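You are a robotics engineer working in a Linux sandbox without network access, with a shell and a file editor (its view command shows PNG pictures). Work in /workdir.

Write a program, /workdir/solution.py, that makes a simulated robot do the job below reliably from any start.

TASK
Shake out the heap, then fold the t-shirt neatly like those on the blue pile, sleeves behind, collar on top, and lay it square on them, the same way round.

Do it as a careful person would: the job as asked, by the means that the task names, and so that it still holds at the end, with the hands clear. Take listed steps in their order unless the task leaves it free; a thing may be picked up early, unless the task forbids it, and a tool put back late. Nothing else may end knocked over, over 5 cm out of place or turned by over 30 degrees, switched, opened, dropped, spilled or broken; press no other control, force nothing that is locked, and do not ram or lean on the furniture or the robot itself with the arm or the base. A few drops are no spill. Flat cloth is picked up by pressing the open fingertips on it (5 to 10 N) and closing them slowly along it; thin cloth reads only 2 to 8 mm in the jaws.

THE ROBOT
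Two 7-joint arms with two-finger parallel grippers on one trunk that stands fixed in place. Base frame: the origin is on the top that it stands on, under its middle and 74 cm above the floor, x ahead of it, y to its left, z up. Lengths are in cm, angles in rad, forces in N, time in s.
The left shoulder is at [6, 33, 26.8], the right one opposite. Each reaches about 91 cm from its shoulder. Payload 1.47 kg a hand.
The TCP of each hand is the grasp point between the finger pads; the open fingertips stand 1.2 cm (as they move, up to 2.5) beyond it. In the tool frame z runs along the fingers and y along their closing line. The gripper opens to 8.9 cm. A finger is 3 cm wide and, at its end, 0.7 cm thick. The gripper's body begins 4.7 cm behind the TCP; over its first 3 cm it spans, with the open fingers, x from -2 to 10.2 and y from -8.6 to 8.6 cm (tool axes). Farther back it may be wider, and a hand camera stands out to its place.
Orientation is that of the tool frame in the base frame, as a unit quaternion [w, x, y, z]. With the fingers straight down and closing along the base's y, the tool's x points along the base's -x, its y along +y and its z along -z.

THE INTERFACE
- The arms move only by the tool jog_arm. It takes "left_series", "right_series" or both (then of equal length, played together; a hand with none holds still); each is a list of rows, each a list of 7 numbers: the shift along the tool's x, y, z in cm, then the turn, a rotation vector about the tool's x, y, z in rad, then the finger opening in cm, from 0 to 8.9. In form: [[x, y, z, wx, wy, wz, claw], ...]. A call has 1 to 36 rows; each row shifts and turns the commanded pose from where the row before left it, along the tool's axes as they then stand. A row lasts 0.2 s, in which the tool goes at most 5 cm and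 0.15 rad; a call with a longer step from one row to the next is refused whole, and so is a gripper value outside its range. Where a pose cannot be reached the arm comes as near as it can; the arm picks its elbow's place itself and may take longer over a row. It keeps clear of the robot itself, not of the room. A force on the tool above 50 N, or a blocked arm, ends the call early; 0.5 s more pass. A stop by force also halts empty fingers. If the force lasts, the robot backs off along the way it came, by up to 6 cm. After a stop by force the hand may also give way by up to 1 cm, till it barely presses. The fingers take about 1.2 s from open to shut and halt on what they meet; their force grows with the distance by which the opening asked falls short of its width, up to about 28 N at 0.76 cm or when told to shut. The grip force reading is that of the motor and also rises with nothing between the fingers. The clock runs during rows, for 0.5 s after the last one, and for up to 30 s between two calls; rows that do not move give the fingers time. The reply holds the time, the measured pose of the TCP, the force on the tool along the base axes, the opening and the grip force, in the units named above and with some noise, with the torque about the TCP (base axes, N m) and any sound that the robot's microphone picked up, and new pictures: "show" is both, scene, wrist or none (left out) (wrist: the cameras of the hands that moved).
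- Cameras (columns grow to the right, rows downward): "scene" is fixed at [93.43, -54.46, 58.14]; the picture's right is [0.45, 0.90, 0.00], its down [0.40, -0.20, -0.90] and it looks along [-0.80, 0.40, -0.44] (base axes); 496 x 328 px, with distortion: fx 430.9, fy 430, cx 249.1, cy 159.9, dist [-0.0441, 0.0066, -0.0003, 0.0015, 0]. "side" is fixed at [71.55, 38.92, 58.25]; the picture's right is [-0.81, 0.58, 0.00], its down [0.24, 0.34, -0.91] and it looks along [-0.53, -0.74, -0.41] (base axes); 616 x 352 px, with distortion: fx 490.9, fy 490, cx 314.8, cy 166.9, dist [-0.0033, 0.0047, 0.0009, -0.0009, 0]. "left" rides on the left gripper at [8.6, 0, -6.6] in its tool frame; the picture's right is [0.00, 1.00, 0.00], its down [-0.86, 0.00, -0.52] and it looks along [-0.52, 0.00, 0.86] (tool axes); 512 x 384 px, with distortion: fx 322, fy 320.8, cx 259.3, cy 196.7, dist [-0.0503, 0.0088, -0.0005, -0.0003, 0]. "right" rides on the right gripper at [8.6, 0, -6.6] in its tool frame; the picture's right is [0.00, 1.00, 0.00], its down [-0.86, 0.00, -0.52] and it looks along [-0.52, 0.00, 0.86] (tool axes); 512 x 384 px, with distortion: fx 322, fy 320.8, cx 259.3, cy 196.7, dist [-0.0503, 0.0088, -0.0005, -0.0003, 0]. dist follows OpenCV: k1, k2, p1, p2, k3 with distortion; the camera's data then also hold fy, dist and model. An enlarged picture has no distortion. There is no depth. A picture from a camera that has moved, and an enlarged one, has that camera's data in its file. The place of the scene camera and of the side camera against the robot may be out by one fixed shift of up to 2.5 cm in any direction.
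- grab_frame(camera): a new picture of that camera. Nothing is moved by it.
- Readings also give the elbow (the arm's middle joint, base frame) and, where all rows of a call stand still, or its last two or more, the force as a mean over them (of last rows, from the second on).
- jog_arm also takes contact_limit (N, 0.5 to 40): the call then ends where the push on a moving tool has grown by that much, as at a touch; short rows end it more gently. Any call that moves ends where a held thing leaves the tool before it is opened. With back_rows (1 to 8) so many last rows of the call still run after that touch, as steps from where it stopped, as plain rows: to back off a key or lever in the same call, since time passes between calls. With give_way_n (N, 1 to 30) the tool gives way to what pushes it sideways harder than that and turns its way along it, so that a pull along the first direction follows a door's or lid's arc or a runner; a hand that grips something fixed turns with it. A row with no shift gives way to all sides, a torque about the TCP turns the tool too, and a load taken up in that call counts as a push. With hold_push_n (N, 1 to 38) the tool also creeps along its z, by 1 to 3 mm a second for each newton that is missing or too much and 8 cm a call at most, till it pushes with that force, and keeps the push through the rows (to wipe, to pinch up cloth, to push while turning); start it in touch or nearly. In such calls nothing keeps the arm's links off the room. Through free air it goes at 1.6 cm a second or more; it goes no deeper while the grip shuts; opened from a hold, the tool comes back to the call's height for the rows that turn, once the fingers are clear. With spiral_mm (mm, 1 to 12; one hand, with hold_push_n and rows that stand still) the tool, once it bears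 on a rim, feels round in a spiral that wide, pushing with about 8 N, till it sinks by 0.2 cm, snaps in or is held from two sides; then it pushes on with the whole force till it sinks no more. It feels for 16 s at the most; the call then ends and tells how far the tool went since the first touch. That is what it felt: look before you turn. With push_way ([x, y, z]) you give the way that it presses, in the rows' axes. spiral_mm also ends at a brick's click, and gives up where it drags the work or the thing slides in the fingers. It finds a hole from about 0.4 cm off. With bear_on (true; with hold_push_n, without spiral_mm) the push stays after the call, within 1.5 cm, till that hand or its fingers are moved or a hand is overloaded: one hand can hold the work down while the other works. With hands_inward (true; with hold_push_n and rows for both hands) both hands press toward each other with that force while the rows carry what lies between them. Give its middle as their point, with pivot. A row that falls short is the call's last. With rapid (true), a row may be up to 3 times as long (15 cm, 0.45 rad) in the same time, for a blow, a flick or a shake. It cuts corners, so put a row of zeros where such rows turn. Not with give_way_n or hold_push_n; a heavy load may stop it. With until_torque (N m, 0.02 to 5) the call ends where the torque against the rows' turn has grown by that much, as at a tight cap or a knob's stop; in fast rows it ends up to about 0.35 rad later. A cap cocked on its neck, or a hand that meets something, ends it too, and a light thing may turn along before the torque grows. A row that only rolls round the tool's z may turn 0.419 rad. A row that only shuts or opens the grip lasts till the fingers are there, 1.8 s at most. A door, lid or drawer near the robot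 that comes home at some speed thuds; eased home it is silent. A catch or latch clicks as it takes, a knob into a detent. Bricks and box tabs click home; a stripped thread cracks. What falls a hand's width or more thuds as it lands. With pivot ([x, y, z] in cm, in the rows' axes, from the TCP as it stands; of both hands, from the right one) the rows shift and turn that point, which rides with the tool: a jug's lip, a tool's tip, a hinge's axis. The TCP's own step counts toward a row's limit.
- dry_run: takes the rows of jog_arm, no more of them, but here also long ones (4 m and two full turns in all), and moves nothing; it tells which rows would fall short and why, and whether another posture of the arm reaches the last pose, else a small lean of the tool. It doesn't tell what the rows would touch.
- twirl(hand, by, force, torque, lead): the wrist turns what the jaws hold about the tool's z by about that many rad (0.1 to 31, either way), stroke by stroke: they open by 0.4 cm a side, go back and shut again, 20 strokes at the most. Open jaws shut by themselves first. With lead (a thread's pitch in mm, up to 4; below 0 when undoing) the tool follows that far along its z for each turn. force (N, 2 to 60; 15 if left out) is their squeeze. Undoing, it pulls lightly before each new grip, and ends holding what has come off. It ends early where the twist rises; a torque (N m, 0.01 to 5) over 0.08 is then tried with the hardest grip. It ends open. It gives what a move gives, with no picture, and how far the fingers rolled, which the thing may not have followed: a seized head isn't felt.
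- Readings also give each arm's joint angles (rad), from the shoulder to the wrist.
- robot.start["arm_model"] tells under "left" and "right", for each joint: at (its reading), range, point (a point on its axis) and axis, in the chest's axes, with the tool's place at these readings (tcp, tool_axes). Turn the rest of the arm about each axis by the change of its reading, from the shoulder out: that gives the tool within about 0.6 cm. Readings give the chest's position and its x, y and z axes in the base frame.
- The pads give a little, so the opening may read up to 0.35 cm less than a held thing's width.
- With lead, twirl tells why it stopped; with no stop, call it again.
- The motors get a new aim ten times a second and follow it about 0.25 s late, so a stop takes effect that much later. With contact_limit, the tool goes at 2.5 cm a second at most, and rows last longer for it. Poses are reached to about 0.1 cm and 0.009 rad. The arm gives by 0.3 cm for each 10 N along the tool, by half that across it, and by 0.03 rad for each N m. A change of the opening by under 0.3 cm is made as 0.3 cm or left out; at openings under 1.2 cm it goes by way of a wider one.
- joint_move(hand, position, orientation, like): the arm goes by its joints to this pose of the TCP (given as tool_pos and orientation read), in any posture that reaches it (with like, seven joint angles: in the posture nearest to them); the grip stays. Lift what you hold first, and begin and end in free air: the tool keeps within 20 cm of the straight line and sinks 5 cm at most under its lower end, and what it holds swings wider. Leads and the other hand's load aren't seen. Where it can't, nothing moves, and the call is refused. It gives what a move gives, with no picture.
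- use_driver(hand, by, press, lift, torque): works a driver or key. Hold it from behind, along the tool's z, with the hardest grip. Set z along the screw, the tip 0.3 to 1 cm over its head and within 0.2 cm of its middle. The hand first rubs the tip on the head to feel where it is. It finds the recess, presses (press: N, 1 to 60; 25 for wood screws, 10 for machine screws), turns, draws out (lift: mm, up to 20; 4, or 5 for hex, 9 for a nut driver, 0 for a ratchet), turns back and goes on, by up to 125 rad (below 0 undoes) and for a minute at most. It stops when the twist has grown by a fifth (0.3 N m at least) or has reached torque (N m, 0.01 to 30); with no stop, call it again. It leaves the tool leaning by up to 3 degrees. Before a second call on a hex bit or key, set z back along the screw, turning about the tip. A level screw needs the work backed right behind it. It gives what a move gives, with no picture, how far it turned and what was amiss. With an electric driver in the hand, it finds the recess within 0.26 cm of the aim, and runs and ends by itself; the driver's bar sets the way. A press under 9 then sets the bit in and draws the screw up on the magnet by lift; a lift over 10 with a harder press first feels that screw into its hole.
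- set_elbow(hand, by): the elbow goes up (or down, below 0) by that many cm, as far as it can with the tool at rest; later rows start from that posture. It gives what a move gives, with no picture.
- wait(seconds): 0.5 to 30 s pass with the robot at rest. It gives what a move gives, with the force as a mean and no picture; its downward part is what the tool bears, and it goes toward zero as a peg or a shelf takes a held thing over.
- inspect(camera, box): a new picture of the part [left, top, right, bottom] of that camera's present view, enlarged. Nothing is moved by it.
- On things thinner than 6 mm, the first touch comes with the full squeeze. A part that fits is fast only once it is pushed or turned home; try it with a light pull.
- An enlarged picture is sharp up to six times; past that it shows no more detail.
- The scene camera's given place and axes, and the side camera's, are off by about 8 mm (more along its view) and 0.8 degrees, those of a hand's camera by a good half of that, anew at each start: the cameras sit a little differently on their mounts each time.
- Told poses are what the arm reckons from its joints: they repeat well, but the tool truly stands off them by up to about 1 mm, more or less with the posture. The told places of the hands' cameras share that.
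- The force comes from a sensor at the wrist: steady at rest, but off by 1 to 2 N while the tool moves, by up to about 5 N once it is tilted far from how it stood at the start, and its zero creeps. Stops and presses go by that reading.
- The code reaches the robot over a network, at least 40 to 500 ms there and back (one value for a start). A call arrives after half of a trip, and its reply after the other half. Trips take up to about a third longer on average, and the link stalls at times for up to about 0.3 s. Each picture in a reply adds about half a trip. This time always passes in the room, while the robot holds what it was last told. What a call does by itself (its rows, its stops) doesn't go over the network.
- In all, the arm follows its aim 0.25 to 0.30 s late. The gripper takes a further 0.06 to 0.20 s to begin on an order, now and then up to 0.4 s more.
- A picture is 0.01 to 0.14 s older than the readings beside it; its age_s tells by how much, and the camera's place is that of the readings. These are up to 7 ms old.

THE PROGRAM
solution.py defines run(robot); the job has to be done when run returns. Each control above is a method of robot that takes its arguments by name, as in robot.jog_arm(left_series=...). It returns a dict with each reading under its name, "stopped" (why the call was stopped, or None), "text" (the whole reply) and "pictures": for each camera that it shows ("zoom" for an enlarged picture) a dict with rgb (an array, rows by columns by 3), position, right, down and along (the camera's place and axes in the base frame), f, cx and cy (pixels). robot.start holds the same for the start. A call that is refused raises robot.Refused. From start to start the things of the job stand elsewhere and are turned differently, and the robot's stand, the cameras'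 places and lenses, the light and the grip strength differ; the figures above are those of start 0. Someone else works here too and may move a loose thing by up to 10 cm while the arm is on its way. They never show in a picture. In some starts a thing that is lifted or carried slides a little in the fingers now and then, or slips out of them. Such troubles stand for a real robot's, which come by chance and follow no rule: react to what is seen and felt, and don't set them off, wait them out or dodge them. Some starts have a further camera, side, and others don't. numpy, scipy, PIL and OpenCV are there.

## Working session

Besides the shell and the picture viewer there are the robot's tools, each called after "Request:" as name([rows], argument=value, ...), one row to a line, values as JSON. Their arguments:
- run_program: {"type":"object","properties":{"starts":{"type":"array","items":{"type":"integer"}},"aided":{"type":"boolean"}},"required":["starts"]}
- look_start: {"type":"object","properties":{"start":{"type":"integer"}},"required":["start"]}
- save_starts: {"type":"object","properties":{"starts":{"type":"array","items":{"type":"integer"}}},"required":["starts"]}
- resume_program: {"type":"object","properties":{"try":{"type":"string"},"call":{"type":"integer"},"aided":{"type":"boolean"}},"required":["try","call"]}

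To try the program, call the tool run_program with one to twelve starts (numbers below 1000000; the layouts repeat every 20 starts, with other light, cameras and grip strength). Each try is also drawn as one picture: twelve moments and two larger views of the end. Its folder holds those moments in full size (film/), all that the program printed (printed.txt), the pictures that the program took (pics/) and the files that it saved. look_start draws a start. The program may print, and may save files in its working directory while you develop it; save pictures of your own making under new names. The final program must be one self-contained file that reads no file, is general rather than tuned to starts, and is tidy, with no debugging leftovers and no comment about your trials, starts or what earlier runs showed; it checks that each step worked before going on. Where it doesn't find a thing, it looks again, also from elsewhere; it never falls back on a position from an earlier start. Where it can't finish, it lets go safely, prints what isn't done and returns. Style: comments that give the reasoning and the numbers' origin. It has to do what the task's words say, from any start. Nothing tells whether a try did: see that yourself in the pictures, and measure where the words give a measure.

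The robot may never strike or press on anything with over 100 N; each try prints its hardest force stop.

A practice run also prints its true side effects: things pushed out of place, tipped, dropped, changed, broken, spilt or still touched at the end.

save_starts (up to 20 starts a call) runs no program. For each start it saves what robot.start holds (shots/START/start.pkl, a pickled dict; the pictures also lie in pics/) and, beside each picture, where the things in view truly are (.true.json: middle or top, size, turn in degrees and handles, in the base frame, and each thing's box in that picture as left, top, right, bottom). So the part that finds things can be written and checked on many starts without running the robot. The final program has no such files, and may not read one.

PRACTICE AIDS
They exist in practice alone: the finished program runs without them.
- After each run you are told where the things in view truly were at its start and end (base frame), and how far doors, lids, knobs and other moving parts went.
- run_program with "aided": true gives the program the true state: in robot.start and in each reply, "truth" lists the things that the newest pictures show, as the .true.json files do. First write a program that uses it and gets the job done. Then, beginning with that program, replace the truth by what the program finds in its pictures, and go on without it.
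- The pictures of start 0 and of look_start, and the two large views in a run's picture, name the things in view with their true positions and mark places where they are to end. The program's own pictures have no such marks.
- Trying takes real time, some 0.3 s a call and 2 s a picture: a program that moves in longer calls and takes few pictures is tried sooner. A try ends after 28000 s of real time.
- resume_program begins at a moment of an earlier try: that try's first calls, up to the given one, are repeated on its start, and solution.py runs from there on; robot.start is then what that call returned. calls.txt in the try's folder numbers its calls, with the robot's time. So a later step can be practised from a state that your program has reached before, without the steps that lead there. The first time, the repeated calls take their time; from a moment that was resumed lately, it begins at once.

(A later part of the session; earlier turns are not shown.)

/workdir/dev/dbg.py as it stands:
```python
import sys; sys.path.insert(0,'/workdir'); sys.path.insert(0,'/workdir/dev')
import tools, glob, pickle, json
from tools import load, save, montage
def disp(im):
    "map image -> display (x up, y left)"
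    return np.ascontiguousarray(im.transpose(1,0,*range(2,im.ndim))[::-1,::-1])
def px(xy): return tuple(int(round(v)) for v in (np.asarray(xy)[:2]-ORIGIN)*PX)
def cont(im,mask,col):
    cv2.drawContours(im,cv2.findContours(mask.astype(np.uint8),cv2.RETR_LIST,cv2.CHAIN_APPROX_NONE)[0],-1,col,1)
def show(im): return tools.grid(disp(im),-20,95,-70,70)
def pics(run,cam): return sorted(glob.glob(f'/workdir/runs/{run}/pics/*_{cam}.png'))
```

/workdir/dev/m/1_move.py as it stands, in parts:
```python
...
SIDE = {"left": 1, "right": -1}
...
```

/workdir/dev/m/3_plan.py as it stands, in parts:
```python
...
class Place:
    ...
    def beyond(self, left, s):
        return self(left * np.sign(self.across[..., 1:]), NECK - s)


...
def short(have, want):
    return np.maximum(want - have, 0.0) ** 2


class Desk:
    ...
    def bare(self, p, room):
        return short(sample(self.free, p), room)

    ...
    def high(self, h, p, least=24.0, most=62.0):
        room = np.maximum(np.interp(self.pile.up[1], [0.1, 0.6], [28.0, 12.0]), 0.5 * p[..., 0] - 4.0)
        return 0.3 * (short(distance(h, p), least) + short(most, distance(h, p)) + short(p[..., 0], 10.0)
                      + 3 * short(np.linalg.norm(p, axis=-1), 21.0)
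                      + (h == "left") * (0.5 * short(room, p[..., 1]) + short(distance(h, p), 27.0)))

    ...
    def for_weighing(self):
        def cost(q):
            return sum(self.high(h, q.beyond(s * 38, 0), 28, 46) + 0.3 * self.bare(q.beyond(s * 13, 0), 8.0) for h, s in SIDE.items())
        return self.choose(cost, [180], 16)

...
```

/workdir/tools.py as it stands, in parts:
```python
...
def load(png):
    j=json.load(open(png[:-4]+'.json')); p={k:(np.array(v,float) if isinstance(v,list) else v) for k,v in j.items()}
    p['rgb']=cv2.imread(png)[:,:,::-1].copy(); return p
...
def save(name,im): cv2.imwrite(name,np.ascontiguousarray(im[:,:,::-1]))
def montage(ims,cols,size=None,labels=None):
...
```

```bash
cd /workdir/dev; cat m/4_job.py
```

```text
PINCH = 4.5
LOOKOUT = {"right": eye_at([44, -30, 66], 0.0), "left": eye_at([44, 12, 62], 1.2)}
ASIDE = {"right": eye_at([40, -52, 52], 0.3), "left": to([52, 22, 36], 0.0, claw=OPEN)}


class Job(Arms):
    def __init__(self, robot):
        super().__init__(robot)
        self.desk = None
        self.keeper = "left"
        self.rounds = 0

    def look(self, h, at, height, yaw=None, z=0.3, **other):
        if yaw is None:
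            yaw = outward(h, at) if h == "right" else max(outward(h, at), 1.3 - 0.09 * max(0.0, distance(h, at) - 48))
        ahead = max(0.0, 36.0 - distance(h, at)) * (h == "right")
        self.go({h: eye_at(lift3(at + ahead * heading(yaw), height), yaw, np.arctan2(ahead, height)), **other})
        return TopView(self.snap(h), z)

    def overview(self):
        for h, aim in LOOKOUT.items():
            self.swing(h, aim)
        if min(self.claw.values()) < 8.5:
            self.go({h: to(claw=OPEN) for h in HANDS})
        return [TopView(self.snap(h), 1.5) for h in HANDS]

    def survey(self):
        views = self.overview()
        table = table_top(views)
        found = []
        for mask in blobs((views[0].blue | views[1].blue) & grown(table, 8.0), 600):
            middle = GRID[mask].mean(0)
            long_way = np.linalg.eigh(np.cov(GRID[mask].T))[1][:, 1]
            for up in (long_way, -long_way):
                found.append(fit(mask, np.zeros_like(mask), PILE, Place(middle + 16 * up, angle(up)), 5.0, 0.5))
        if not found:
            raise Trouble("the pile is not in view")
        pile = min(found, key=lambda f: f[1])[0]
        self.view_yaw = outward("left", pile(0, 48)) + 1.4
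        view = self.look("left", pile(0, 48), 52, self.view_yaw)
        self.go({"left": to(lift3(pile(0, 48), 12), claw=PINCH)})
        if not self.go({"left": to(lift3(pile(0, 48), 2)), "v": 0.5}, contact_limit=2.5):
            raise Trouble("the pile was not felt")
        top = self.pos("left")[2] - tip_reach(PINCH)
        self.go({"left": to(self.pos("left") + 9 * UP)})
        view = TopView(view.pic, top)
        pile, miss = min((fit(view.blue, ~view.seen, PILE, guess, 4.0, 0.15) for guess in
                          (pile, Place(pile(0, 32), pile.collar + np.pi))), key=lambda f: f[1])
        say("pile", np.round(pile(0, 49), 1), round(np.degrees(pile.collar) - 90, 1), round(top, 2), round(miss, 2))
        self.desk = Desk(table, pile, top)
        return views

    def shirt_in(self, view):
        parts = blobs(opened(view.blue & ~self.desk.pile_in(view), 0.3), 15)
        return np.any(parts, 0) if parts else np.zeros_like(view.blue)

    def pinch(self, spots, thick=0.4):
        """spots: hand -> (place, yaw). True if each of these hands then holds cloth."""
        reach = tip_reach(PINCH) + thick
        above = self.desk.top + reach + 1.0
        self.go({h: to(lift3(p, above + 9), yaw, claw=PINCH) for h, (p, yaw) in spots.items()},
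                {**{h: to(lift3(p, above)) for h, (p, _) in spots.items()}, "v": 3})
        self.go({**{h: to(lift3(p, self.desk.floor(p) + reach + 0.2)) for h, (p, _) in spots.items()}, "v": 0.5}, contact_limit=6)
        self.go(*[{h: to(claw=o) for h in spots} for o in (3.6, 2.8, 2.0, 1.3, 0.0)], hold_push_n=6)
        if all(map(self.holds, spots)):
            return True
        self.release(list(spots))
        return False

    def level_spot(self, cloth, wish):
        good = GRID[(depth_in(cloth) > 1.2) & (self.desk.level > 3.5)]
        far = np.linalg.norm(good - wish, axis=1)
        if not len(good) or far.min() > 8:
            raise Trouble("no level place to pinch the cloth")
        return good[np.argmin(far)]

    def find_corner(self, h, near, out, within):
        for height in (44, 56):
            view = self.look(h, near, height, z=0.7)
            cloth = self.shirt_in(view)
            away = np.linalg.norm(GRID - near, axis=-1)
            points = GRID[cloth & (away < within)]
            if len(points) < 100:
                continue
            tip = points[np.argmax(points @ out)]
            if np.linalg.norm(tip - near) < within - 1 and sample(depth_in(view.seen), tip) > 1.5:
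                return tip, cloth
        return None, None

    def take_corner(self, h, near, out, within):
        for inset in (2.2, 3.2):
            tip, cloth = self.find_corner(h, near, out, within)
            if tip is None:
                return False
            way = tip_way(cloth, tip)
            spot = self.level_spot(cloth, tip - inset * way)
            say("corner", h, np.round(near, 1), np.round(tip, 1), np.round(spot, 1))
            if self.pinch({h: (spot, easy_yaw(h, spot, angle(way)))}):
                return True
        raise Trouble("the fingers did not catch the cloth")

    def take_edge(self, q):
        for _ in range(2):
            view = self.look("right", q.beyond(0, 4), 50, wrap(q.collar, np.pi), left=dict(ASIDE["left"], yaw=-np.pi / 2))
            found, half = straight_edge(self.shirt_in(view), q)
            spots = {}
            for h, s in SIDE.items():
                along = [found.beyond(s * u, 2.2) for u in np.arange(min(half - 2.5, 21.5), 12, -0.5)]
                along = [p for p in along if sample(self.desk.free, p) > 3.0 and distance(h, p) > 22]
                if not along:
                    raise Trouble("no level place to pinch the edge")
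                spots[h] = (along[0], wrap(found.collar, np.pi) - SIDE[h] * np.pi / 2)
            say("edge", np.round(q.neck, 1), round(np.degrees(q.collar)), np.round(found.neck, 1), round(np.degrees(found.collar)), half)
            if self.pinch(spots):
                return found
        raise Trouble("the fingers did not catch the cloth")

    def take_from_table(self, views):
        cloth = blobs(np.any([self.shirt_in(v) for v in views], 0) & grown(self.desk.table, 4.0), 60)
        if not cloth:
            raise Trouble("the t-shirt is not in view")
        middle = GRID[cloth[0]].mean(0)
        tip = self.best_tip(cloth[0])
        h = "left" if distance("left", tip) < 73.5 else "right"
        self.go({OTHER[h]: ASIDE[OTHER[h]]})
        view = self.look(h, 0.6 * tip + 0.4 * middle, 52, z=1.2)
        cloth = blobs(self.shirt_in(view) & grown(self.desk.table, 4.0), 60)
        if not cloth:
            raise Trouble("the t-shirt is not in view")
        tip = self.best_tip(cloth[0], view)
        way = tip_way(cloth[0], tip)
        spot = self.level_spot(cloth[0], tip - 2.0 * way)
        say("heap tip", h, np.round(tip, 1), np.round(spot, 1))
        if not self.pinch({h: (spot, outward(h, spot) + np.clip(wrap(angle(way) - outward(h, spot)), -2.4, 2.4))}):
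            raise Trouble("the fingers did not catch the cloth")
        self.keeper = "left"
        self.go({h: to(lift3((spot + GRID[cloth[0]].mean(0)) / 2, 25))})
        if h == "right":
            self.hand_over(h)

    def best_tip(self, cloth, view=None):
        for tip in tips(cloth):
            spot = tip - 2.0 * tip_way(cloth, tip)
            if (sample(self.desk.level, spot) > 1.5 and min(self.desk.low(h, spot, 22, 72) for h in HANDS) < 4
                    and (view is None or sample(depth_in(view.seen), tip) > 1.5)):
                return tip
        raise Trouble("no part of the t-shirt lies where it can be pinched")

    def hang(self, h, at):
        here = self.pos(h)
        self.go({OTHER[h]: ASIDE[OTHER[h]], h: to(lift3((here[:2] + at) / 2, max(here[2], 55)), outward(h, at))},
                {h: to(lift3(at, 88))})
        self.shake([h], -12 * UP)

    def hand_over(self, h):
        q = self.desk.for_tip(h)
        self.hang(h, q.beyond(0, 18))
        self.go({h: to(lift3(q.beyond(0, 20), 30))}, {h: to(lift3(q.beyond(0, -3), self.desk.top + 4)), "v": 3})
        self.release([h])
        self.go({h: ASIDE[h]})
        if not self.take_corner(OTHER[h], q.neck, q.up, 15):
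            raise Trouble("the corner that was laid down is not in view")

    def pair(self, q, hands, s, z, rigid=False):
        points = {h: q.beyond(u, s) for h, u in hands.items()}
        turn = wrap(angle(points["left"] - points["right"]) - angle(self.pos("left") - self.pos("right")))
        return {h: to(lift3(p, z), self.yaw[h] + (turn if rigid else wrap(outward(h, p) - outward(h, self.pos(h)))), way=q.up)
                for h, p in points.items()}

    def hold_out(self, q, z, least, most, rigid=False):
        self.go({h: to(lift3(self.pos(h), max(self.pos(h)[2], 20))) for h in HANDS},
                self.pair(q, {h: s * min(least, self.span()) / 2 for h, s in SIDE.items()}, 0, z, rigid))
        span = self.stretch(most)
        say("span %.1f" % span)
        self.shake(HANDS, lift3(8 * q.up, 5))
        return span

    def weight(self):
        reading = self.robot.wait(seconds=0.5)
        return -sum(reading[h + "_force"][2] for h in HANDS)

    def weigh_depth(self):
        hanging = self.weight()
        here = {h: to(self.pos(h), lean=yaw_and_lean(self.rot(h))[1]) for h in HANDS}
        self.go({h: dict(aim, p=lift3(aim["p"], 22)) for h, aim in here.items()})
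        laid = hanging - self.weight()
        say("laid %.2f of %.2f" % (laid, hanging))
        self.go(here)
        return laid

    def take_lowest(self, h):
        q = self.desk.for_tip(h)
        self.hang(h, q.beyond(0, 4))
        self.go({h: to(lift3(q.beyond(0, -4), 82))})
        for s, z in ((28, 52), (36, 32)):
            self.go({h: to(lift3(q.beyond(0, s), z)), "v": 3.5})
            if self.take_corner(OTHER[h], q.beyond(0, s - 29), q.up, 19):
                return
        raise Trouble("the lowest corner is not in view")

    def lay_out(self, q, hands, drop, depth):
        self.go(self.pair(q, hands, -3, depth + 6), {"n": 3}, {**self.pair(q, hands, -3, depth + 1), "v": 2.5},
                {**self.pair(q, hands, 16, depth - 17), "v": 3.5}, {**self.pair(q, drop, 25, 13), "v": 3.5})

    def take_hem(self):
        self.take_lowest("left" if self.holds("left") else "right")
        while True:
            span = self.hold_out(self.desk.for_weighing(), 54, 48, 86)
            laid = self.weigh_depth()
            if laid > 0.78 and 59.5 < span < 75:
                break
            self.rounds += 1
            if self.rounds % 4 == 0:
                self.keeper = OTHER[self.keeper]
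                raise Trouble("the two sleeves were not caught")
            inset, depth = (3.0, 52) if laid > 0.78 else (0.36 * span, 46) if laid > 0.3 else (0.4 * span, 39)
            taker, s = OTHER[self.keeper], SIDE[self.keeper]
            hands, drop = {taker: -s * inset, self.keeper: s * (span - 1 - inset)}, {taker: s * 5, self.keeper: s * 33}
            q = self.desk.for_corner(taker, hands, drop)
            self.lay_out(q, hands, drop, depth)
            self.release([taker])
            if not self.take_corner(taker, q.beyond(0, 2), unit(q.beyond(-s, -2) - q.neck), 18):
                raise Trouble("no corner came to lie apart")
        self.rounds = 0
        hands, drop = ({h: s * half for h, s in SIDE.items()} for half in ((span - 1) / 2, 15))
        q = self.desk.for_hem(hands, drop)
        self.lay_out(q, hands, drop, 55)
        self.release(HANDS)
        self.take_edge(q)

    def crease(self):
        q = self.desk.for_crease()
        span = self.hold_out(Place(q.beyond(0, 20), q.collar), 69, 38, 52, True)
        if not 32 < span < 51:
            raise Trouble("the hands do not hold the hem")
        hands = {h: s * (span - 1) / 2 for h, s in SIDE.items()}
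        self.go({**self.pair(q, hands, 38, 69, True), "v": 3.5}, {"n": 4}, {**self.pair(q, hands, 38, 65, True), "v": 2},
                {**self.pair(q, hands, -0.5, FOLD - 2.2, True), "v": 3}, {"n": 3},
                {**self.pair(q, hands, 20, 8, True), "v": 3})
        self.release(HANDS)
        return self.take_edge(q)

    def unsure(self, view):
        return self.desk.pile_in(view) | ~view.seen | grown(~view.seen, 1.0) | (self.desk.inside < 1.5)

    def near_hand(self):
        return "right" if self.desk.pile.up[1] < 0.35 else "left"

    def cross_fold(self, crease):
        q = self.desk.for_cross_fold(self.near_hand())
        hands = {h: (self.pos(h)[:2] - crease.neck) @ crease.across for h in HANDS}
        self.go({**self.pair(crease, hands, 4, 14, True), "v": 3}, self.pair(crease, hands, 10, 42, True))
        more = self.stretch(self.span() + 4, 1.5) - (hands["left"] - hands["right"]) - 0.6
        hands = {h: u + SIDE[h] * more / 2 for h, u in hands.items()}
        end = {h: dict(aim, p=lift3(aim["p"], self.desk.floor(aim["p"], 4.0) + 3.4))
               for h, aim in self.pair(q, hands, NECK - FOLD, 0, True).items()}
        self.go({**self.pair(q, hands, -3, 41, True), "v": 2.5}, {"n": 6}, {**self.pair(q, hands, -3, 36, True), "v": 2},
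                {**self.pair(q, hands, 2, 31, True), "v": 2}, {**self.pair(q, hands, 28, self.desk.top + 4, True), "v": 3})
        self.go({**end, "v": 0.5}, contact_limit=6)
        self.release(HANDS)
        return q

    def check_pile(self, q):
        desk = self.desk
        view = self.look("left", desk.pile(0, 48), 52, self.view_yaw, desk.top, right=ASIDE["right"])
        shirt = grown(hull(q.of([(u, v) for u in (-37, 37) for v in (FOLD - 4, 68)])), 1.0)
        pile, miss = fit(view.blue, shirt | grown(~view.seen, 1.0), PILE, desk.pile, 11.0)
        say("pile again", np.round(pile(0, 49), 1), round(np.degrees(pile.collar) - 90, 1), round(miss, 2))
        if np.linalg.norm(pile.of(PILE) - desk.pile.of(PILE), axis=1).max() > 2.0:
            self.desk = Desk(desk.table, pile, desk.top)

    def take_side(self, q):
        near = self.near_hand()
        self.check_pile(q)
        for _ in range(2):
            view = self.look("left", q(-4, 48), 52, self.view_yaw, 0.5)
            cloth = self.shirt_in(view)
            crease, _ = straight_edge(cloth, Place(q(0, FOLD), q.collar - np.pi))
            q, miss = fit(cloth, self.unsure(view), top_edge(FOLDED_TOP, 14.0), Place(q.neck, crease.collar + np.pi), 5.0, 0.05)
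            fold = NECK - (crease.neck - q(-HALF, NECK)) @ crease.up
            say("crossed", np.round(q.neck, 1), round(np.degrees(q.collar), 1), round(np.degrees(crease.collar) + 180, 1), round(miss, 2), "fold %.1f" % fold)
            if miss > 1.0 or abs(fold - FOLD) > 4:
                raise Trouble("the cross fold is not neat")
            grips = {near: 56.5, OTHER[near]: fold + 2.2}
            if self.pinch({h: (q(-HALF, v), easy_yaw(h, q(-HALF, v), q.collar - np.pi, 2 * np.pi)) for h, v in grips.items()}, 0.8):
                return q, grips
        raise Trouble("the fingers did not catch the cloth")

    def lay_on_pile(self, lying, grips):
        near, pile, top = self.near_hand(), self.desk.pile, self.desk.top

        def ridge(q, u, z, lean=(0.0, 0.0), v=4.5):
            aims = {h: to(lift3(q(u, grips[h] + (q is pile) * (33.0 - grips[OTHER[near]]) / 2 + (0.3 if h == near else -0.3)), z), wrap(q.collar - np.pi),
                          lean[i] * q.across, way=q.across) for i, h in enumerate(HANDS)}
            return {**aims, "v": v}
        under = near == "right"
        self.go(ridge(lying, -12, 12, v=2.5), ridge(lying, 0, 35, v=3.5), ridge(lying, 0, 57),
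                ridge(pile, -7.5, top + 53, (0, 0.6 * under), 3.5), {"n": 6})
        self.go(ridge(pile, -7.5, top + 49, (0, 0.6 * under), 2), ridge(pile, 15.5, top + 29, (0.2, 1.2), 3),
                {"n": 2}, ridge(pile, -7, top + 7, (0.7, 0.7), 3), ridge(pile, -14.2, top + 2.8, (0.7, 0.7), 2))
        back = {h: self.pos(h) - 5 * self.rot(h)[:, 2] for h in HANDS}
        lean = {h: yaw_and_lean(self.rot(h))[1] for h in HANDS}
        self.go({h: to(claw=2.5) for h in HANDS}, {**{h: to(back[h], lean=lean[h]) for h in HANDS}, "v": 1.5},
                {h: to(back[h] + 14 * UP, lean=lean[h]) for h in HANDS})

    def check(self):
        self.go({"right": to([34, -30, 38], 0.0), "left": to(self.pos("left") + 12 * UP)}, {"right": ASIDE["right"]})
        view = self.look("left", self.desk.pile(0, 48), 52, self.view_yaw, self.desk.top + 1)
        return True

    def settle(self):
        held = [h for h in (OTHER[self.keeper], self.keeper) if self.holds(h)]
        self.release([h for h in HANDS if h not in held[-1:]])

    def work(self):
        views = self.survey()
        for attempt in range(TRIES):
            try:
                if not any(map(self.holds, HANDS)):
                    self.take_from_table(views if attempt == 0 else self.overview())
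                self.take_hem()
                self.lay_on_pile(*self.take_side(self.cross_fold(self.crease())))
                if self.check():
                    return
            except Trouble as trouble:
                say("Starting again:", trouble)
                self.settle()


TRIES = 1


def run(robot):
    Job(robot).work()
```

```bash
cd /workdir/dev; cat mock2.py | head -120; cat p1.py; cat ../tl.py; cat sn.py; cat pv.py
```

```text
import sys,os,inspect
exec(open('/workdir/dev/p1.py').read().split("if __name__")[0]); exec(open('/workdir/dev/armk.py').read())
def segd(a,b,c,d):
    t=np.linspace(0,1,8)[:,None]; return np.linalg.norm((a+t*(b-a))[:,None]-(c+t*(d-c))[None],axis=-1).min()
def fill(P):
    m=np.zeros(GRID.shape[:2],np.uint8); cv2.fillPoly(m,[np.round((np.asarray(P)-ORIGIN)*PX).astype(np.int32)],1); return m>0
def frames(): return {f.function:f.frame.f_locals for f in inspect.stack(0)[::-1]}
def say(*a):
    if 'Starting' in str(a[0]): print('   ',*a)
class Mock:
    class Refused(Exception): pass
    def __init__(s,sid):
        s.sid=sid; s.start=d=pickle.load(open(f'/workdir/shots/{sid}/start.pkl','rb')); s.r=dict(d); s.n=0; s.k=0; s.w=0
        s.A={h:Arm(d['arm_model'][h],np.array(d['chest position'])) for h in HANDS}
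        s.q={h:np.array(d[h+'_joint angles']) for h in HANDS}
        s.P={h:s.A[h].forward(s.q[h])[:2] for h in HANDS}
        s.desk,s.V=desk_of(sid); s.heap=blobs(s.V[0].blue|s.V[1].blue,100)[1]; s.t=0
        s.panel=(np.array([.08,-.94,-.33]),-66.3) if s.desk.pile.up[1]>.35 else (np.array([.75,-.574,-.326]),-57.)
    def out(s,why=None):
        for h in HANDS:
            p,R=s.P[h]; x,y,z,w=Rotation.from_matrix(R).as_quat()
            s.r[h+'_tool_pos']=p.tolist(); s.r[h+'_orientation']=[w,x,y,z]
        s.r['stopped']=why; return dict(s.r)
    def check(s):
        C={}
        for h in HANDS:
            at,M,pts,_=s.A[h].forward(s.q[h]); C[h]=[pts[0],pts[3],pts[5],pts[6],at-5*M[:,2],at-7*M[:,2]+6*M[:,0]]
        pan=min(s.panel[0]@p-s.panel[1] for p in C['left'][1:])
        gap=min(segd(*C['left'][i:i+2],*C['right'][j:j+2]) for i in range(5) for j in range(5))
        pole=min(segd(*C[h][i:i+2],np.zeros(3),100*UP) for i in range(5) for h in HANDS)
        return pan,gap,pole
    def jog_arm(s,left_series=None,right_series=None,**kw):
        ser={'left':left_series,'right':right_series}; worst={h:0 for h in HANDS}; cl=[]; dq=0; why=None; F=frames(); j7=0
        for i in range(len(left_series or right_series)):
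            s.t+=.2
            for h in HANDS:
                if ser[h]:
                    r=np.array(ser[h][i]); p,R=s.P[h]; k=3 if kw.get('rapid') else 1
                    assert np.linalg.norm(r[:3])<=5*k and np.linalg.norm(r[3:6])<=.15*k
                    s.P[h]=(p+R@r[:3],R@Rotation.from_rotvec(r[3:6]).as_matrix()); s.r[h+'_opening']=max(r[6],.4)
                    q0=s.q[h].copy(); q0[2]*=0.9
                    q,e=s.A[h].solve(*s.P[h],q0,25); dq=max(dq,np.abs(q-s.q[h]).max()/k); s.q[h]=q; worst[h]=max(worst[h],e); j7=max(j7,abs(q[6]))
            cl.append(s.check())
            if 'stretch' in F and np.linalg.norm(s.P['left'][0]-s.P['right'][0])>{86:SEQ[s.k][0],52:45}.get(F['stretch']['most'],42.5): why='as much as was asked'; break
            if 'survey' in F and 'contact_limit' in kw and s.P['left'][0][2]<6.3: why='as much as was asked'; break
        cl=np.array(cl); cl[:,0]+=99*(cl[:,0]>cl[0,0]-.7); cl=np.min(cl,0); s.n+=1; s.t+=.7
        bad=max(worst.values())>0.5 or cl[0]<(16 if s.desk.pile.up[1]>.35 else 13) or cl[1]<14 or cl[2]<13 or dq>0.45 or j7>2.9
        if bad: print('  ',s.n,'/'.join([k for k in F if hasattr(Job,k) and k not in('work','go')]),'ik',*[round(w,1) for w in worst.values()],'pan %.0f gap %.0f pole %.0f'%tuple(cl),'dq %.2f j7 %.1f'%(dq,j7),*[np.round(s.P[h][0]).astype(int) for h in HANDS])
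        return s.out(why)
    def wait(s,seconds):
        s.w+=1; s.t+=.7; f=0
        if s.w%2==0: f=SEQ[s.k][1]; s.k+=1
        return dict(s.out(),left_force=[0,0,f],right_force=[0,0,0])
    def joint_move(s,hand,position,orientation,like):
        w,x,y,z=orientation; s.P[hand]=(np.array(position),Rotation.from_quat([x,y,z,w]).as_matrix())
        s.q[hand],e=s.A[hand].solve(*s.P[hand],like,200); return s.out()
    def grab_frame(s,camera):
        F=frames(); p,R=s.P[camera]; pic=dict(s.start['pictures'][camera])
        pic.update(position=p+R@CAM_AT,right=R[:,1],down=R@[-.856,0,-.517],along=R@[-.517,0,.856])
        uv=np.stack(np.meshgrid(np.arange(0,512,2),np.arange(0,384,2)),-1).reshape(-1,2)
        K=np.array([[pic["f"],0,pic["cx"]],[0,pic.get("fy",pic["f"]),pic["cy"]],[0,0,1.0]])
        n=cv2.undistortPoints(uv.astype(float).reshape(-1,1,2),K,np.asarray(pic["dist"],float))[:,0]; r=n[:,:1]*pic["right"]+n[:,1:]*pic["down"]+pic["along"]
        at=lambda m,z: sample(m,pic['position']+r*((z-pic['position'][2])/np.minimum(r[:,2],-.01))[:,None])>.5
        m=s.heap
        if 'find_corner' in F: L=F['find_corner']; o=L['out']; t=np.array([-o[1],o[0]]); m=fill([L['near'],L['near']-14*o+12*t,L['near']-14*o-12*t])
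        elif 'take_edge' in F: m=fill(F['take_edge']['q'].of([(-23.5,64),(23.5,64),(23.5,34),(-23.5,34)]))
        elif 'take_side' in F: m=fill(F['take_side']['q'].of([(u,max(v,FOLD)) for u,v in SH]))
        elif 'check' in F: m=s.desk.off_pile<0
        pm=fill(s.desk.pile.of(PILE)); im=np.zeros((len(r),3),np.uint8); im[:]=(140,90,50); im[at(s.desk.table,0)]=190; im[at(m,.5)|at(pm,3.9)|at(pm,0)]=(50,70,170)
        pic['rgb']=cv2.resize(im.reshape(192,256,3),(512,384)); return dict(s.out(),pictures={camera:pic})
TRIES=1; SEQ=[(57,1.1),(77,.5),(66,1.1),(66,1.1)]
for sid in map(int,sys.argv[1:]):
    print(sid); m=Mock(sid); run(m); print('   calls',m.n,'t %.0f'%m.t)
exec(open('/workdir/dev/main.py').read()); exec(open('/workdir/dev/dbg.py').read())
def truth_pile(sid):
    T=sum([json.load(open(f))['things'] for f in glob.glob(f'/workdir/shots/{sid}/pics/*.true.json')],[])
    t=max([t for t in T if t['name'].startswith('folded')],key=lambda t:t['centre'][2])
    a=np.radians(t['yaw']+90); return Place(np.array(t['centre'][:2])+15*heading(a),a)
def desk_of(sid):
    run=f'010_start{sid}' if glob.glob(f'/workdir/runs/010_start{sid}') else f'004_start{sid}'
    V=[TopView(load(pics(run,c)[1]),1.5) for c in HANDS]
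    return Desk(table_top(V),truth_pile(sid),3.9),V
SH=[(24,0),(24,41),(31,40),(35.5,56),(23,60),(14.3,63.4),(7.3,66.2),(0,64)]
SH=SH+[(-u,v) for u,v in SH[::-1]]
def base_img(d):
    im=np.zeros(GRID.shape[:2]+(3,),np.uint8); im[:]=(90,60,40); im[d.table]=190; im[d.off_pile<0]=(50,70,170); im[d.off_stands<0]=255
    return im
def poly(im,P,col): cv2.polylines(im,[np.array([px(p) for p in P])],True,col,2)
if __name__=='__main__':
    ims=[];S=[int(a) for a in sys.argv[1:]]
    for s in S:
        d,_=desk_of(s); im=base_img(d); f=lambda q:(np.round(q.neck).astype(int).tolist(),round(np.degrees(q.collar)))
        near="right" if d.pile.up[1]<0.35 else "left"
        D={'right':5,'left':33}; H1={'right':-27.5,'left':48.5}; H2={'right':-3,'left':53}; HH={'right':-32.5,'left':32.5}; DH={'right':-15,'left':15}
        fl=d.for_corner('right',H1,D); sd=d.for_corner('right',H2,D); fr=d.for_corner('left',{'left':27.5,'right':-48.5},{'left':-5,'right':-33}); he=d.for_hem(HH,DH); sp=d.for_crease(); cf=d.for_cross_fold(near)
        print(s,'w',f(d.for_weighing()),'flap',f(fl),f(fr),'side',f(sd),'hem',f(he),'crease',f(sp),'cross',f(cf))
        poly(im,[fl.beyond(48.5,-3),fl.beyond(48.5,16),fl.beyond(33,25),fl.neck,fl.beyond(5,25),fl.beyond(-27.5,16),fl.beyond(-27.5,-3)],(255,0,255)); poly(im,[he.beyond(24,0),he.beyond(-24,0),he.beyond(-24,16),he.beyond(-15,25),he.beyond(15,25),he.beyond(24,16)],(0,160,0))
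        poly(im,[sp.beyond(24,0),sp.beyond(-24,0),sp.beyond(-24,30),sp.beyond(0,37),sp.beyond(24,30)],(255,255,0)); poly(im,cf.of([(u,max(v,FOLD)) for u,v in SH]),(255,0,0))
        for v in (56,32): cv2.circle(im,px(cf(-HALF,v)),6,(255,0,0),-1)
        ims.append(show(im))
    save('../v/o.jpg',montage(ims,4,(420,345),S))
import sys,re,ast,numpy as np
# which corner is nearest to each hand at each snap
for s in sys.argv[2:]:
    print('==',s); out=[]
    for l in open(f'runs/{sys.argv[1]}_start{s}/log.txt'):
        m=re.match(r'\[t ([\d.]+) w \d+\] (.*) \| l (\[.*?\]) o(\S+) r (\[.*?\]) o(\S+)',l)
        if not m: continue
        t=float(m[1]); b=m[2]; H={'l':(np.array(ast.literal_eval(m[3])),float(m[4])),'r':(np.array(ast.literal_eval(m[5])),float(m[6]))}
        if b.startswith('T '):
            mm=re.match(r'T (\w) (\[\[.*?\]\]) (\[.*?\]) (\S+) (\S+)',b); C=np.array(ast.literal_eval(mm[2])+[ast.literal_eval(mm[3])]); N=['H0','H1','S0','S1','N']; lastC=C
            held=[f"{h}={N[np.argmin(np.linalg.norm(C-p,axis=1))]}/{np.linalg.norm(C-p,axis=1).min():.0f}" for h,(p,o) in H.items() if o<1.5]
            if held: out.append(f"{t:.0f}[{' '.join(held)}]")
        elif b.startswith('corner'):
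            v=[float(x) for x in re.findall(r'-?\d+\.?\d*',b)]; d=np.linalg.norm(lastC[:,:2]-v[2:4],axis=1)+0.5*np.abs(lastC[:,2]-1); i=np.argmin(d)
            out.append(f"{b[7]}->{N[i]}/{d[i]:.0f}")
        elif b.startswith('span'): out.append(b[5:]+';')
        elif b.startswith('Start'): out.append('FAIL('+b[16:40]+')\n')
        elif b.startswith('- take') or b.startswith('- spread'): out.append(b[2:].strip().upper())
    print(' '.join(out))
exec(open('/workdir/dev/main.py').read()); exec(open('/workdir/dev/dbg.py').read())
import re,ast
def snaps(run,s):
    F=sorted(pics(f'{run}_start{s}','left')+pics(f'{run}_start{s}','right'))[2:]; out=[]
    for l in open(f'/workdir/runs/{run}_start{s}/log.txt'):
        m=re.match(r'\[t ([\d.]+) w \d+\] T (\w) (\[\[.*?\]\]) (\[.*?\]) .*\| l (\[.*?\]) o(\S+) r (\[.*?\]) o(\S+)',l)
        if m: out.append((float(m[1]),m[2],np.array(ast.literal_eval(m[3])+[ast.literal_eval(m[4])])))
    res=[];k=0
    for t,h,C in out:
        while k<len(F) and not F[k].split('_')[-1].startswith(h): k+=1
        res.append((t,F[k],C)); k+=1
    return res
def marked(f,C):
    p=load(f); im=p['rgb'].copy()
    for n,c in zip(['H0','H1','S0','S1','N'],C):
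        uv=project(p,c).astype(int); cv2.circle(im,tuple(map(int,uv)),4,(255,0,0),-1); cv2.putText(im,n,(int(uv[0])+5,int(uv[1])),0,.6,(255,255,0),2)
    return im
if __name__=='__main__':
    cols,w,run=int(sys.argv[1]),int(sys.argv[2]),sys.argv[3]; ims=[];labs=[]
    for a in sys.argv[4:]:
        s,ts=a.split(':'); S=snaps(run,s)
        for t in ts.split(','):
            lo,hi=(map(float,t.split('-')) if '-' in t else (float(t)-1.1,float(t)+1.1))
            for tt,f,C in S:
                if lo<=tt<=hi: ims.append(marked(f,C)); labs.append(f'{s} t{tt:.0f}')
    save('/workdir/v/o.jpg',montage(ims,cols,(w,w*3//4),labs))
import sys
for f in ('base','see','acts','dbg'): exec(open('/workdir/dev/'+f+'.py').read())
# pv.py cols width run:from[:to[:cam]] ...
cols,w=int(sys.argv[1]),int(sys.argv[2]); ims=[];labs=[]
for a in sys.argv[3:]:
    r,*x=a.split(':'); lo=int(x[0]); hi=int(x[1]) if len(x)>1 and x[1] else 999; cam=x[2] if len(x)>2 else ''
    r=r.replace('_','_start')
    for f in sorted(glob.glob(f'/workdir/runs/{r}/pics/*{cam}.png')):
        n=f.split('/')[-1]
        if lo<=int(n[:3])<=hi: ims.append(load(f)['rgb']); labs.append(r[9:]+' '+n[:-4])
save('/workdir/v/o.jpg',montage(ims,cols,(w,w*3//4),labs))
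```

```bash
cd /workdir/dev; python3 - <<'E'
s=open('m/3_plan.py').read()
s=s.replace("""            return sum(self.high(h, q.beyond(s * 38, 0), 28, 46) + 0.3 * self.bare(q.beyond(s * 13, 0), 8.0) for h, s in SIDE.items())
""","""            return short(q.neck[:, 0], 30.0) + sum(
                self.high(h, q.beyond(s * 38, 0), 28, 46) + 0.3 * self.bare(q.beyond(s * 13, 0), 8.0) for h, s in SIDE.items())
""")
open('m/3_plan.py','w').write(s)
E
./mk tail.py; python3 p1.py 0 2 9 12; python3 mock2.py 0 9 2 12
```

```text
0 w ([30, -26], 180) flap ([40, -26], -20) ([39, -15], 8) side ([38, -27], -28) hem ([24, -17], 192) crease ([26, -10], 188) cross ([21, 0], 150)
2 w ([31, -19], 180) flap ([49, -22], 0) ([31, 1], 176) side ([51, -25], 0) hem ([53, -13], 8) crease ([28, -13], 184) cross ([21, -6], 194)
9 w ([30, -33], 180) flap ([43, -28], -20) ([22, -8], 164) side ([42, -29], -24) hem ([24, -19], 188) crease ([29, -10], 180) cross ([23, -1], 146)
12 w ([31, -19], 180) flap ([49, -22], 0) ([35, 0], 180) side ([52, -26], 0) hem ([31, -13], 176) crease ([29, -13], 180) cross ([21, 3], 161)
0
   24 take_hem/weigh_depth ik 0.0 0.0 pan 14 gap 40 pole 26 dq 0.26 j7 1.0 [30  3 22] [ 30 -55  22]
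   26 take_hem/lay_out ik 0.0 0.0 pan 15 gap 24 pole 17 dq 0.17 j7 1.5 [31 14 13] [ 18 -11  13]
   36 take_hem/weigh_depth ik 0.0 0.0 pan 14 gap 47 pole 30 dq 0.26 j7 0.9 [30 13 22] [ 30 -65  22]
   38 take_hem/lay_out ik 0.0 0.0 pan 13 gap 20 pole 18 dq 0.15 j7 0.9 [28 14 13] [ 18 -13  13]
   47 take_hem/weigh_depth ik 0.0 0.0 pan 14 gap 42 pole 29 dq 0.26 j7 1.1 [30  7 22] [ 30 -59  22]
   49 take_hem/lay_out ik 0.0 0.0 pan 14 gap 28 pole 14 dq 0.17 j7 1.0 [44  4 16] [ 51 -28  15]
   53 take_hem/take_edge/pinch ik 0.0 0.0 pan 15 gap 28 pole 20 dq 0.17 j7 1.5 [21  4  7] [ 30 -38   7]
   56 crease/hold_out ik 0.0 0.0 pan 14 gap 27 pole 21 dq 0.29 j7 1.8 [43 12 69] [ 48 -26  69]
   57 crease/hold_out/stretch ik 0.0 0.0 pan 15 gap 28 pole 29 dq 0.06 j7 1.6 [43 15 69] [ 49 -30  69]
   59 crease ik 0.0 0.0 pan 14 gap 30 pole 25 dq 0.14 j7 1.6 [29 13 22] [ 35 -31  22]
   63 crease/take_edge/pinch ik 0.0 0.0 pan 13 gap 26 pole 20 dq 0.19 j7 1.4 [25 11  7] [ 31 -31   7]
   66 cross_fold ik 0.0 0.0 pan 13 gap 28 pole 26 dq 0.25 j7 1.6 [33 12 42] [ 39 -29  42]
   calls 81 t 272
9
   24 take_hem/weigh_depth ik 0.0 0.0 pan 16 gap 34 pole 23 dq 0.25 j7 1.2 [30 -5 22] [ 30 -62  22]
   26 take_hem/lay_out ik 0.0 0.0 pan 15 gap 24 pole 21 dq 0.20 j7 1.6 [33 11 13] [ 21 -14  13]
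   36 take_hem/weigh_depth ik 0.0 0.0 pan 14 gap 41 pole 27 dq 0.26 j7 0.8 [30  6 22] [ 30 -72  22]
   38 take_hem/lay_out ik 0.0 0.0 pan 16 gap 21 pole 17 dq 0.16 j7 0.8 [33 11 13] [ 21 -14  13]
   47 take_hem/weigh_depth ik 0.0 0.0 pan 15 gap 36 pole 25 dq 0.26 j7 0.9 [30  0 22] [ 30 -66  22]
   49 take_hem/lay_out ik 0.0 0.0 pan 15 gap 24 pole 15 dq 0.16 j7 0.9 [47 -1 13] [ 51 -30  13]
   52 take_hem/take_edge/pinch ik 0.0 0.0 pan 15 gap 29 pole 21 dq 0.17 j7 1.5 [23  2  8] [ 29 -40   8]
   55 crease/hold_out ik 0.0 0.0 pan 15 gap 27 pole 21 dq 0.26 j7 1.8 [49  9 69] [ 49 -29  69]
   62 crease/take_edge/pinch ik 0.0 0.0 pan 16 gap 28 pole 19 dq 0.18 j7 1.3 [31 11  8] [ 31 -31   8]
   65 cross_fold ik 0.0 0.0 pan 16 gap 29 pole 29 dq 0.20 j7 1.5 [39 11 42] [ 39 -31  42]
   calls 80 t 272
2
   2 survey ik 0.0 0 pan 13 gap 50 pole 28 dq 0.15 j7 1.7 [35 28 12] [ 40 -30  56]
   76 lay_on_pile ik 0.0 0.0 pan 29 gap 13 pole 20 dq 0.22 j7 1.2 [52 19 57] [26 20 57]
   77 lay_on_pile ik 0.0 0.0 pan 26 gap 13 pole 17 dq 0.31 j7 1.2 [51 12  6] [26 13  6]
   calls 80 t 267
12
   73 take_side/pinch ik 0.0 0.0 pan 137 gap 13 pole 18 dq 0.12 j7 2.3 [ 47 -21   8] [ 23 -13   8]
   76 lay_on_pile ik 0.0 0.0 pan 32 gap 12 pole 19 dq 0.16 j7 1.3 [61 19 57] [36 20 57]
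   77 lay_on_pile ik 0.0 0.0 pan 132 gap 13 pole 23 dq 0.14 j7 1.0 [61 12  6] [36 13  6]
   78 lay_on_pile ik 0.0 0.0 pan 49 gap 13 pole 25 dq 0.19 j7 0.8 [61  9 24] [36 10 24]
   calls 80 t 269
```

Request:
run_program(starts=[2,12,9,0], aided=true)

```text
start 2: the program ran to its end; ended at 122 s after 41 calls; force stops 0; side effects: none; picture: runs/016_start2/film.png
truly, at the start (base frame, cm): blue t-shirt middle [47.7, -9.5, 4.4], its own corners (two of the hem, then the upper outer ends) [[57.1, -8.4, 0.5], [46.7, -11.5, 0.2], [55.4, 3.5, 1.2], [54.7, -15.4, 0.1]], the middle of its top edge [36.5, -6.6, 0.4], 12% lying open; folded blue t-shirt middle [35.0, 27.3, 2.9], turned 88.0 degrees; folded blue t-shirt middle [33.3, 27.2, 0.9], turned 86.0 degrees
truly, at the end (base frame, cm): blue t-shirt middle [30.6, -14.0, 1.5], its own corners (two of the hem, then the upper outer ends) [[24.4, -40.7, -8.6], [37.8, -19.6, 0.5], [21.9, -9.6, 2.7], [48.0, -19.6, 0.1]], the middle of its top edge [33.5, 10.1, 0.2], 29% lying open

start 12: the program ran to its end; ended at 205 s after 70 calls; force stops 0; side effects: none; picture: runs/016_start12/film.png
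truly, at the start (base frame, cm): blue t-shirt middle [46.7, -12.5, 4.4], its own corners (two of the hem, then the upper outer ends) [[56.1, -12.7, 0.5], [45.4, -14.3, 0.2], [56.0, -0.6, 1.2], [52.9, -19.2, 0.1]], the middle of its top edge [36.0, -8.2, 0.4], 12% lying open; folded blue t-shirt middle [45.0, 27.0, 2.9], turned 87.0 degrees; folded blue t-shirt middle [43.4, 27.1, 0.9], turned 84.0 degrees
truly, at the end (base frame, cm): blue t-shirt middle [49.0, -13.2, 2.0], its own corners (two of the hem, then the upper outer ends) [[52.1, -28.9, 3.3], [54.0, -28.9, 0.2], [59.5, -3.8, 2.2], [28.5, -20.4, 0.1]], the middle of its top edge [49.4, 10.3, 0.2], 29% lying open

start 9: the program ran to its end; ended at 193 s after 70 calls; force stops 0; side effects: none; picture: runs/016_start9/film.png
truly, at the start (base frame, cm): blue t-shirt middle [34.1, -31.6, 4.4], its own corners (two of the hem, then the upper outer ends) [[42.2, -36.5, 0.5], [32.1, -32.5, 0.2], [48.2, -26.1, 1.2], [36.0, -40.5, 0.1]], the middle of its top edge [27.1, -22.3, 0.4], 12% lying open; folded blue t-shirt middle [55.9, -2.3, 2.9], turned 47.0 degrees; folded blue t-shirt middle [54.3, -1.6, 0.9], turned 45.0 degrees
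truly, at the end (base frame, cm): blue t-shirt middle [42.1, -13.2, 3.6], its own corners (two of the hem, then the upper outer ends) [[52.0, -23.7, 2.8], [44.9, -21.2, 0.2], [46.0, -3.0, 4.4], [33.7, -26.1, 0.1]], the middle of its top edge [39.3, 7.7, 2.0], 23% lying open

start 0: the program ran to its end; ended at 212 s after 67 calls; force stops 0; side effects: cook tee is still touched; picture: runs/016_start0/film.png
truly, at the start (base frame, cm): blue t-shirt middle [33.0, -25.4, 4.4], its own corners (two of the hem, then the upper outer ends) [[40.4, -31.2, 0.5], [30.9, -26.1, 0.2], [47.7, -21.5, 1.2], [33.9, -34.5, 0.1]], the middle of its top edge [27.1, -15.4, 0.4], 12% lying open; folded blue t-shirt middle [56.6, 3.1, 2.9], turned 46.0 degrees; folded blue t-shirt middle [55.0, 3.9, 0.9], turned 44.0 degrees
truly, at the end (base frame, cm): blue t-shirt middle [31.0, -6.1, 4.3], its own corners (two of the hem, then the upper outer ends) [[11.9, -43.0, 0.3], [28.5, -14.9, 0.5], [36.8, 18.2, 21.8], [43.6, -24.1, 0.6]], the middle of its top edge [49.0, 9.3, 4.1], 42% lying open; folded blue t-shirt middle [56.6, 3.1, 2.9], turned 46.0 degrees; folded blue t-shirt middle [55.0, 3.9, 0.9], turned 44.0 degrees
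```

```bash
cd /workdir; ./lg 016 2 12 9 0; python3 tl.py 016 2 12 9 0
```

```text
== 2
18 pile [34.4 27.2] 88.0 3.91 0.42;24 heap tip left [53.8 5.2] [53. 3.5];34 - pinch True;45 - hang;54 corner right [32. -13.] [28. -8.5] [28.2 -6.2];68 - pinch True;95 span 72.3;97 - hold_out;100 laid 0.80 of 1.70;118 Starting again: the cloth does not lie with a straight edge | l [52,22,36] o8.87 r [44,-15,40] o8.87;
== 12
19 pile [44.5 27. ] 86.4 3.83 0.41;24 heap tip left [54.2 1.5] [53.2 -0.2];38 - pinch True;50 - hang;59 corner right [32. -13.] [29.8 -9.2] [29.5 -7. ];71 - pinch True;95 span 65.9;98 - hold_out;102 laid -0.70 of 0.90;118 corner right [44. -19.] [37.8 -20.8] [35.8 -20. ];127 - pinch True;136 span 47.5;138 - hold_out;141 laid 0.80 of 1.50;157 corner right [46. -21.] [38. -31.2] [36.5 -29.5];168 - pinch True;179 span 67.7;181 - hold_out;185 laid 1.00 of 1.20;200 Starting again: the cloth does not lie with a straight edge | l [52,22,36] o8.88 r [32,-13,40] o8.88;
== 9
18 pile [55.1 -2.8] 47.3 3.91 0.37;24 heap tip left [47.5 -23.8] [45.8 -24.8];33 - pinch True;44 - hang;53 corner right [31.2 -19. ] [27.2 -13.8] [26.8 -11.5];64 - pinch True;88 span 62.1;90 - hold_out;94 laid 0.40 of 1.20;109 corner right [35. -26.7] [36.5 -23. ] [38.5 -22.2];122 - pinch True;130 span 48.7;132 - hold_out;136 laid 1.20 of 1.10;150 corner right [35.9 -31.4] [30.8 -37.2] [32.5 -35.8];159 - pinch True;168 span 69.6;171 - hold_out;174 laid 0.80 of 1.50;190 Starting again: no level place to pinch the edge | l [52,22,36] o8.88 r [32,-19,41] o8.88;
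== 0
19 pile [56.3 2.9] 45.4 3.87 0.7;25 heap tip left [47.5 -20. ] [45.5 -20.5];35 - pinch True;47 - hang;58 corner right [32.1 -16. ] [29.2 -10. ] [28.8 -7.8];74 - pinch True;98 span 62.3;101 - hold_out;105 laid -0.10 of 0.90;121 corner right [35. -22.6] [32.8 -23.2] [34.8 -22.5];135 - pinch True;143 span 53.4;145 - hold_out;149 laid 1.10 of 1.30;165 corner right [37.2 -25.1] [38.5 -34.2] [38. -32.];180 - pinch True;192 span 74.0;195 - hold_out;198 laid 0.50 of 1.60;209 Starting again: the left arm fell short of its aim | l [36,20,24] o0.47 r [16,-37,25] o0.45;
== 2
55[l=S0/3] r->H0/1 72.3; FAIL(the cloth does not lie w)

== 12
60[l=S0/3] r->H0/1 65.9; 118[l=S0/3] r->H1/2 47.5; 158[l=S0/3] r->H0/10 67.7; FAIL(the cloth does not lie w)

== 9
54[l=S0/3] r->H0/2 62.1; 110[l=S0/4] r->H1/2 48.7; 150[l=S0/4] r->H0/4 69.6; FAIL(no level place to pinch )

== 0
59[l=S0/3] r->S1/3 62.3; 121[l=S0/2] r->H1/1 53.4; 165[l=S0/3] r->H0/1 74.0; FAIL(the left arm fell short )
```

View /workdir/runs/016_start12/film.png

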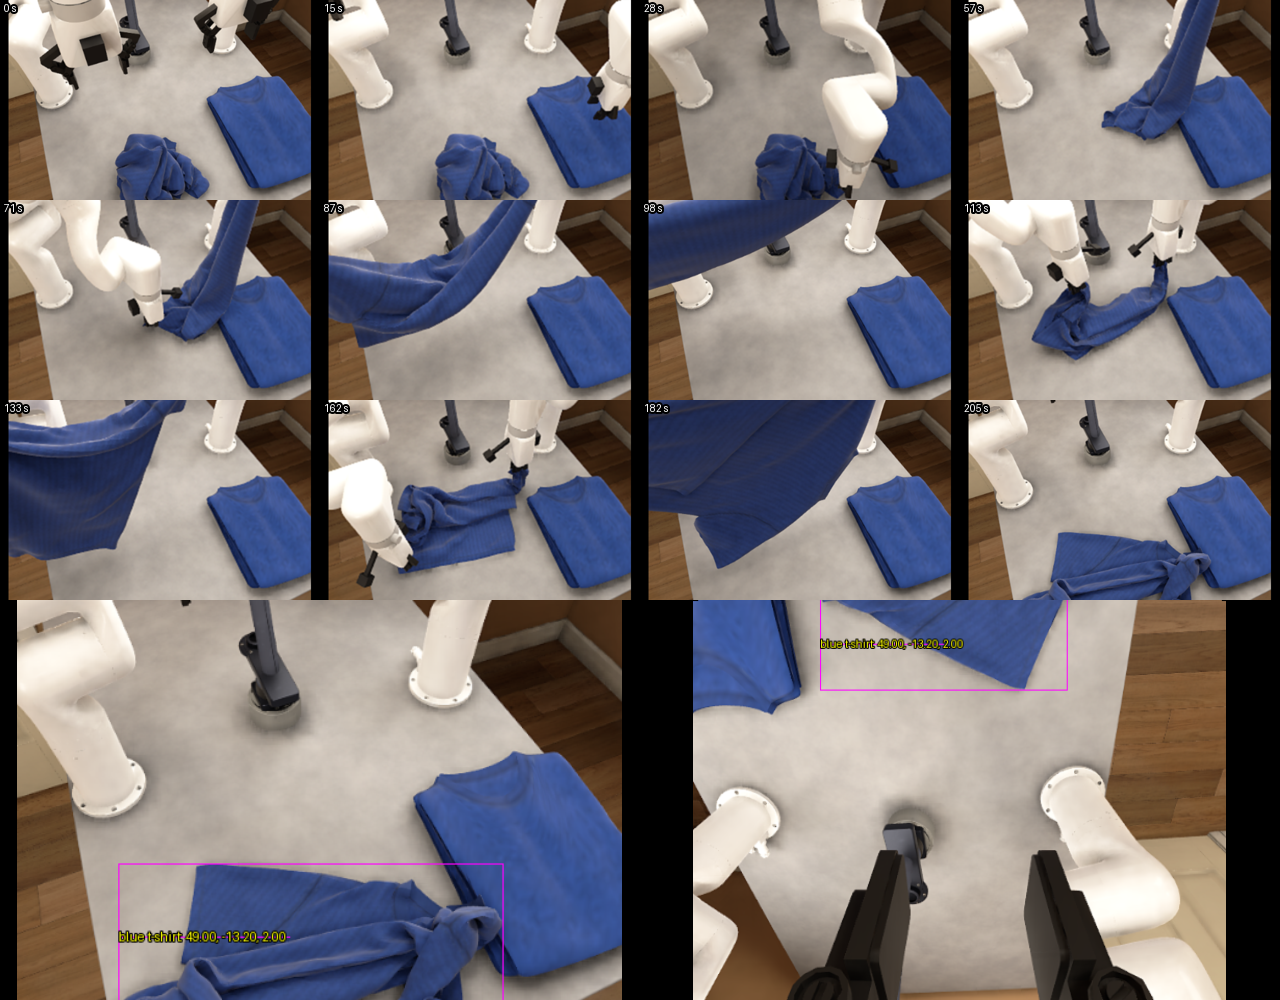

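```bash
cd /workdir; tail -n 2 runs/016_start{2,12,9,0}/log.txt | cut -c1-60; cut -c1-150 runs/016_start12/calls.txt | sed -n 15,50p; ls runs/016_start12 runs/016_start12/pics
```

```text
==> runs/016_start2/log.txt <==
[t 118.0 w 939] T r [[24.4, -40.7, -8.6], [37.8, -19.6, 0.5]
[t 118.0 w 939] Starting again: the cloth does not lie with 

==> runs/016_start12/log.txt <==
[t 200.7 w 1842] T r [[52.1, -28.9, 3.3], [54.0, -28.9, 0.2]
[t 200.7 w 1842] Starting again: the cloth does not lie with

==> runs/016_start9/log.txt <==
[t 190.3 w 1713] T r [[52.0, -23.7, 2.8], [44.9, -21.2, 0.2]
[t 190.3 w 1713] Starting again: no level place to pinch the

==> runs/016_start0/log.txt <==
[t 198.9 w 1688] laid 0.50 of 1.60 | l [30, 11, 22] o0.47 r 
[t 209.2 w 1768] Starting again: the left arm fell short of 
15 38.9 s jog_arm
16 40.8 s jog_arm
17 47.1 s jog_arm
18 50.2 s jog_arm
19 51.6 s jog_arm
20 56.6 s jog_arm
21 59.9 s jog_arm
22 60.0 s grab_frame
23 63.5 s jog_arm
24 67.0 s jog_arm
25 71.1 s jog_arm
26 79.4 s jog_arm
27 87.2 s jog_arm
28 91.1 s jog_arm
29 95.9 s jog_arm
30 98.3 s jog_arm
31 98.5 s grab_frame
32 99.7 s wait
33 102.0 s jog_arm
34 103.1 s wait
35 105.4 s jog_arm
36 112.6 s jog_arm
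37 114.8 s jog_arm
38 118.3 s jog_arm
39 118.5 s grab_frame
40 122.0 s jog_arm
41 124.7 s jog_arm
42 127.7 s jog_arm
43 133.1 s jog_arm
44 136.1 s jog_arm
45 138.4 s jog_arm
46 138.5 s grab_frame
47 139.7 s wait
48 141.9 s jog_arm
49 143.1 s wait
50 145.4 s jog_arm
runs/016_start12:
calls.txt
film
film.png
log.txt
pics
printed.txt
solution.py

runs/016_start12/pics:
000_left.json
000_left.png
000_right.json
000_right.png
000_scene.json
000_scene.png
000_side.json
000_side.png
004_left.json
004_left.png
005_right.json
005_right.png
007_left.json
007_left.png
015_left.json
015_left.png
029_right.json
029_right.png
043_scene.json
043_scene.png
053_right.json
053_right.png
062_scene.json
062_scene.png
071_right.json
071_right.png
080_scene.json
080_scene.png
089_right.json
089_right.png
```

```bash
cd /workdir/dev; python3 - <<'E'
exec(open('/workdir/dev/main.py').read()); exec(open('/workdir/dev/dbg.py').read())
ims=[];labs=[]
for s in (2,12,9,0):
    for f in pics(f'016_start{s}','scene')[1:]:
        ims.append(load(f)['rgb']); labs.append(f'{s} '+f.split('/')[-1][:3])
save('/workdir/v/o.jpg',montage(ims,4,(400,265),labs))
E
```

```text
(no output)
```

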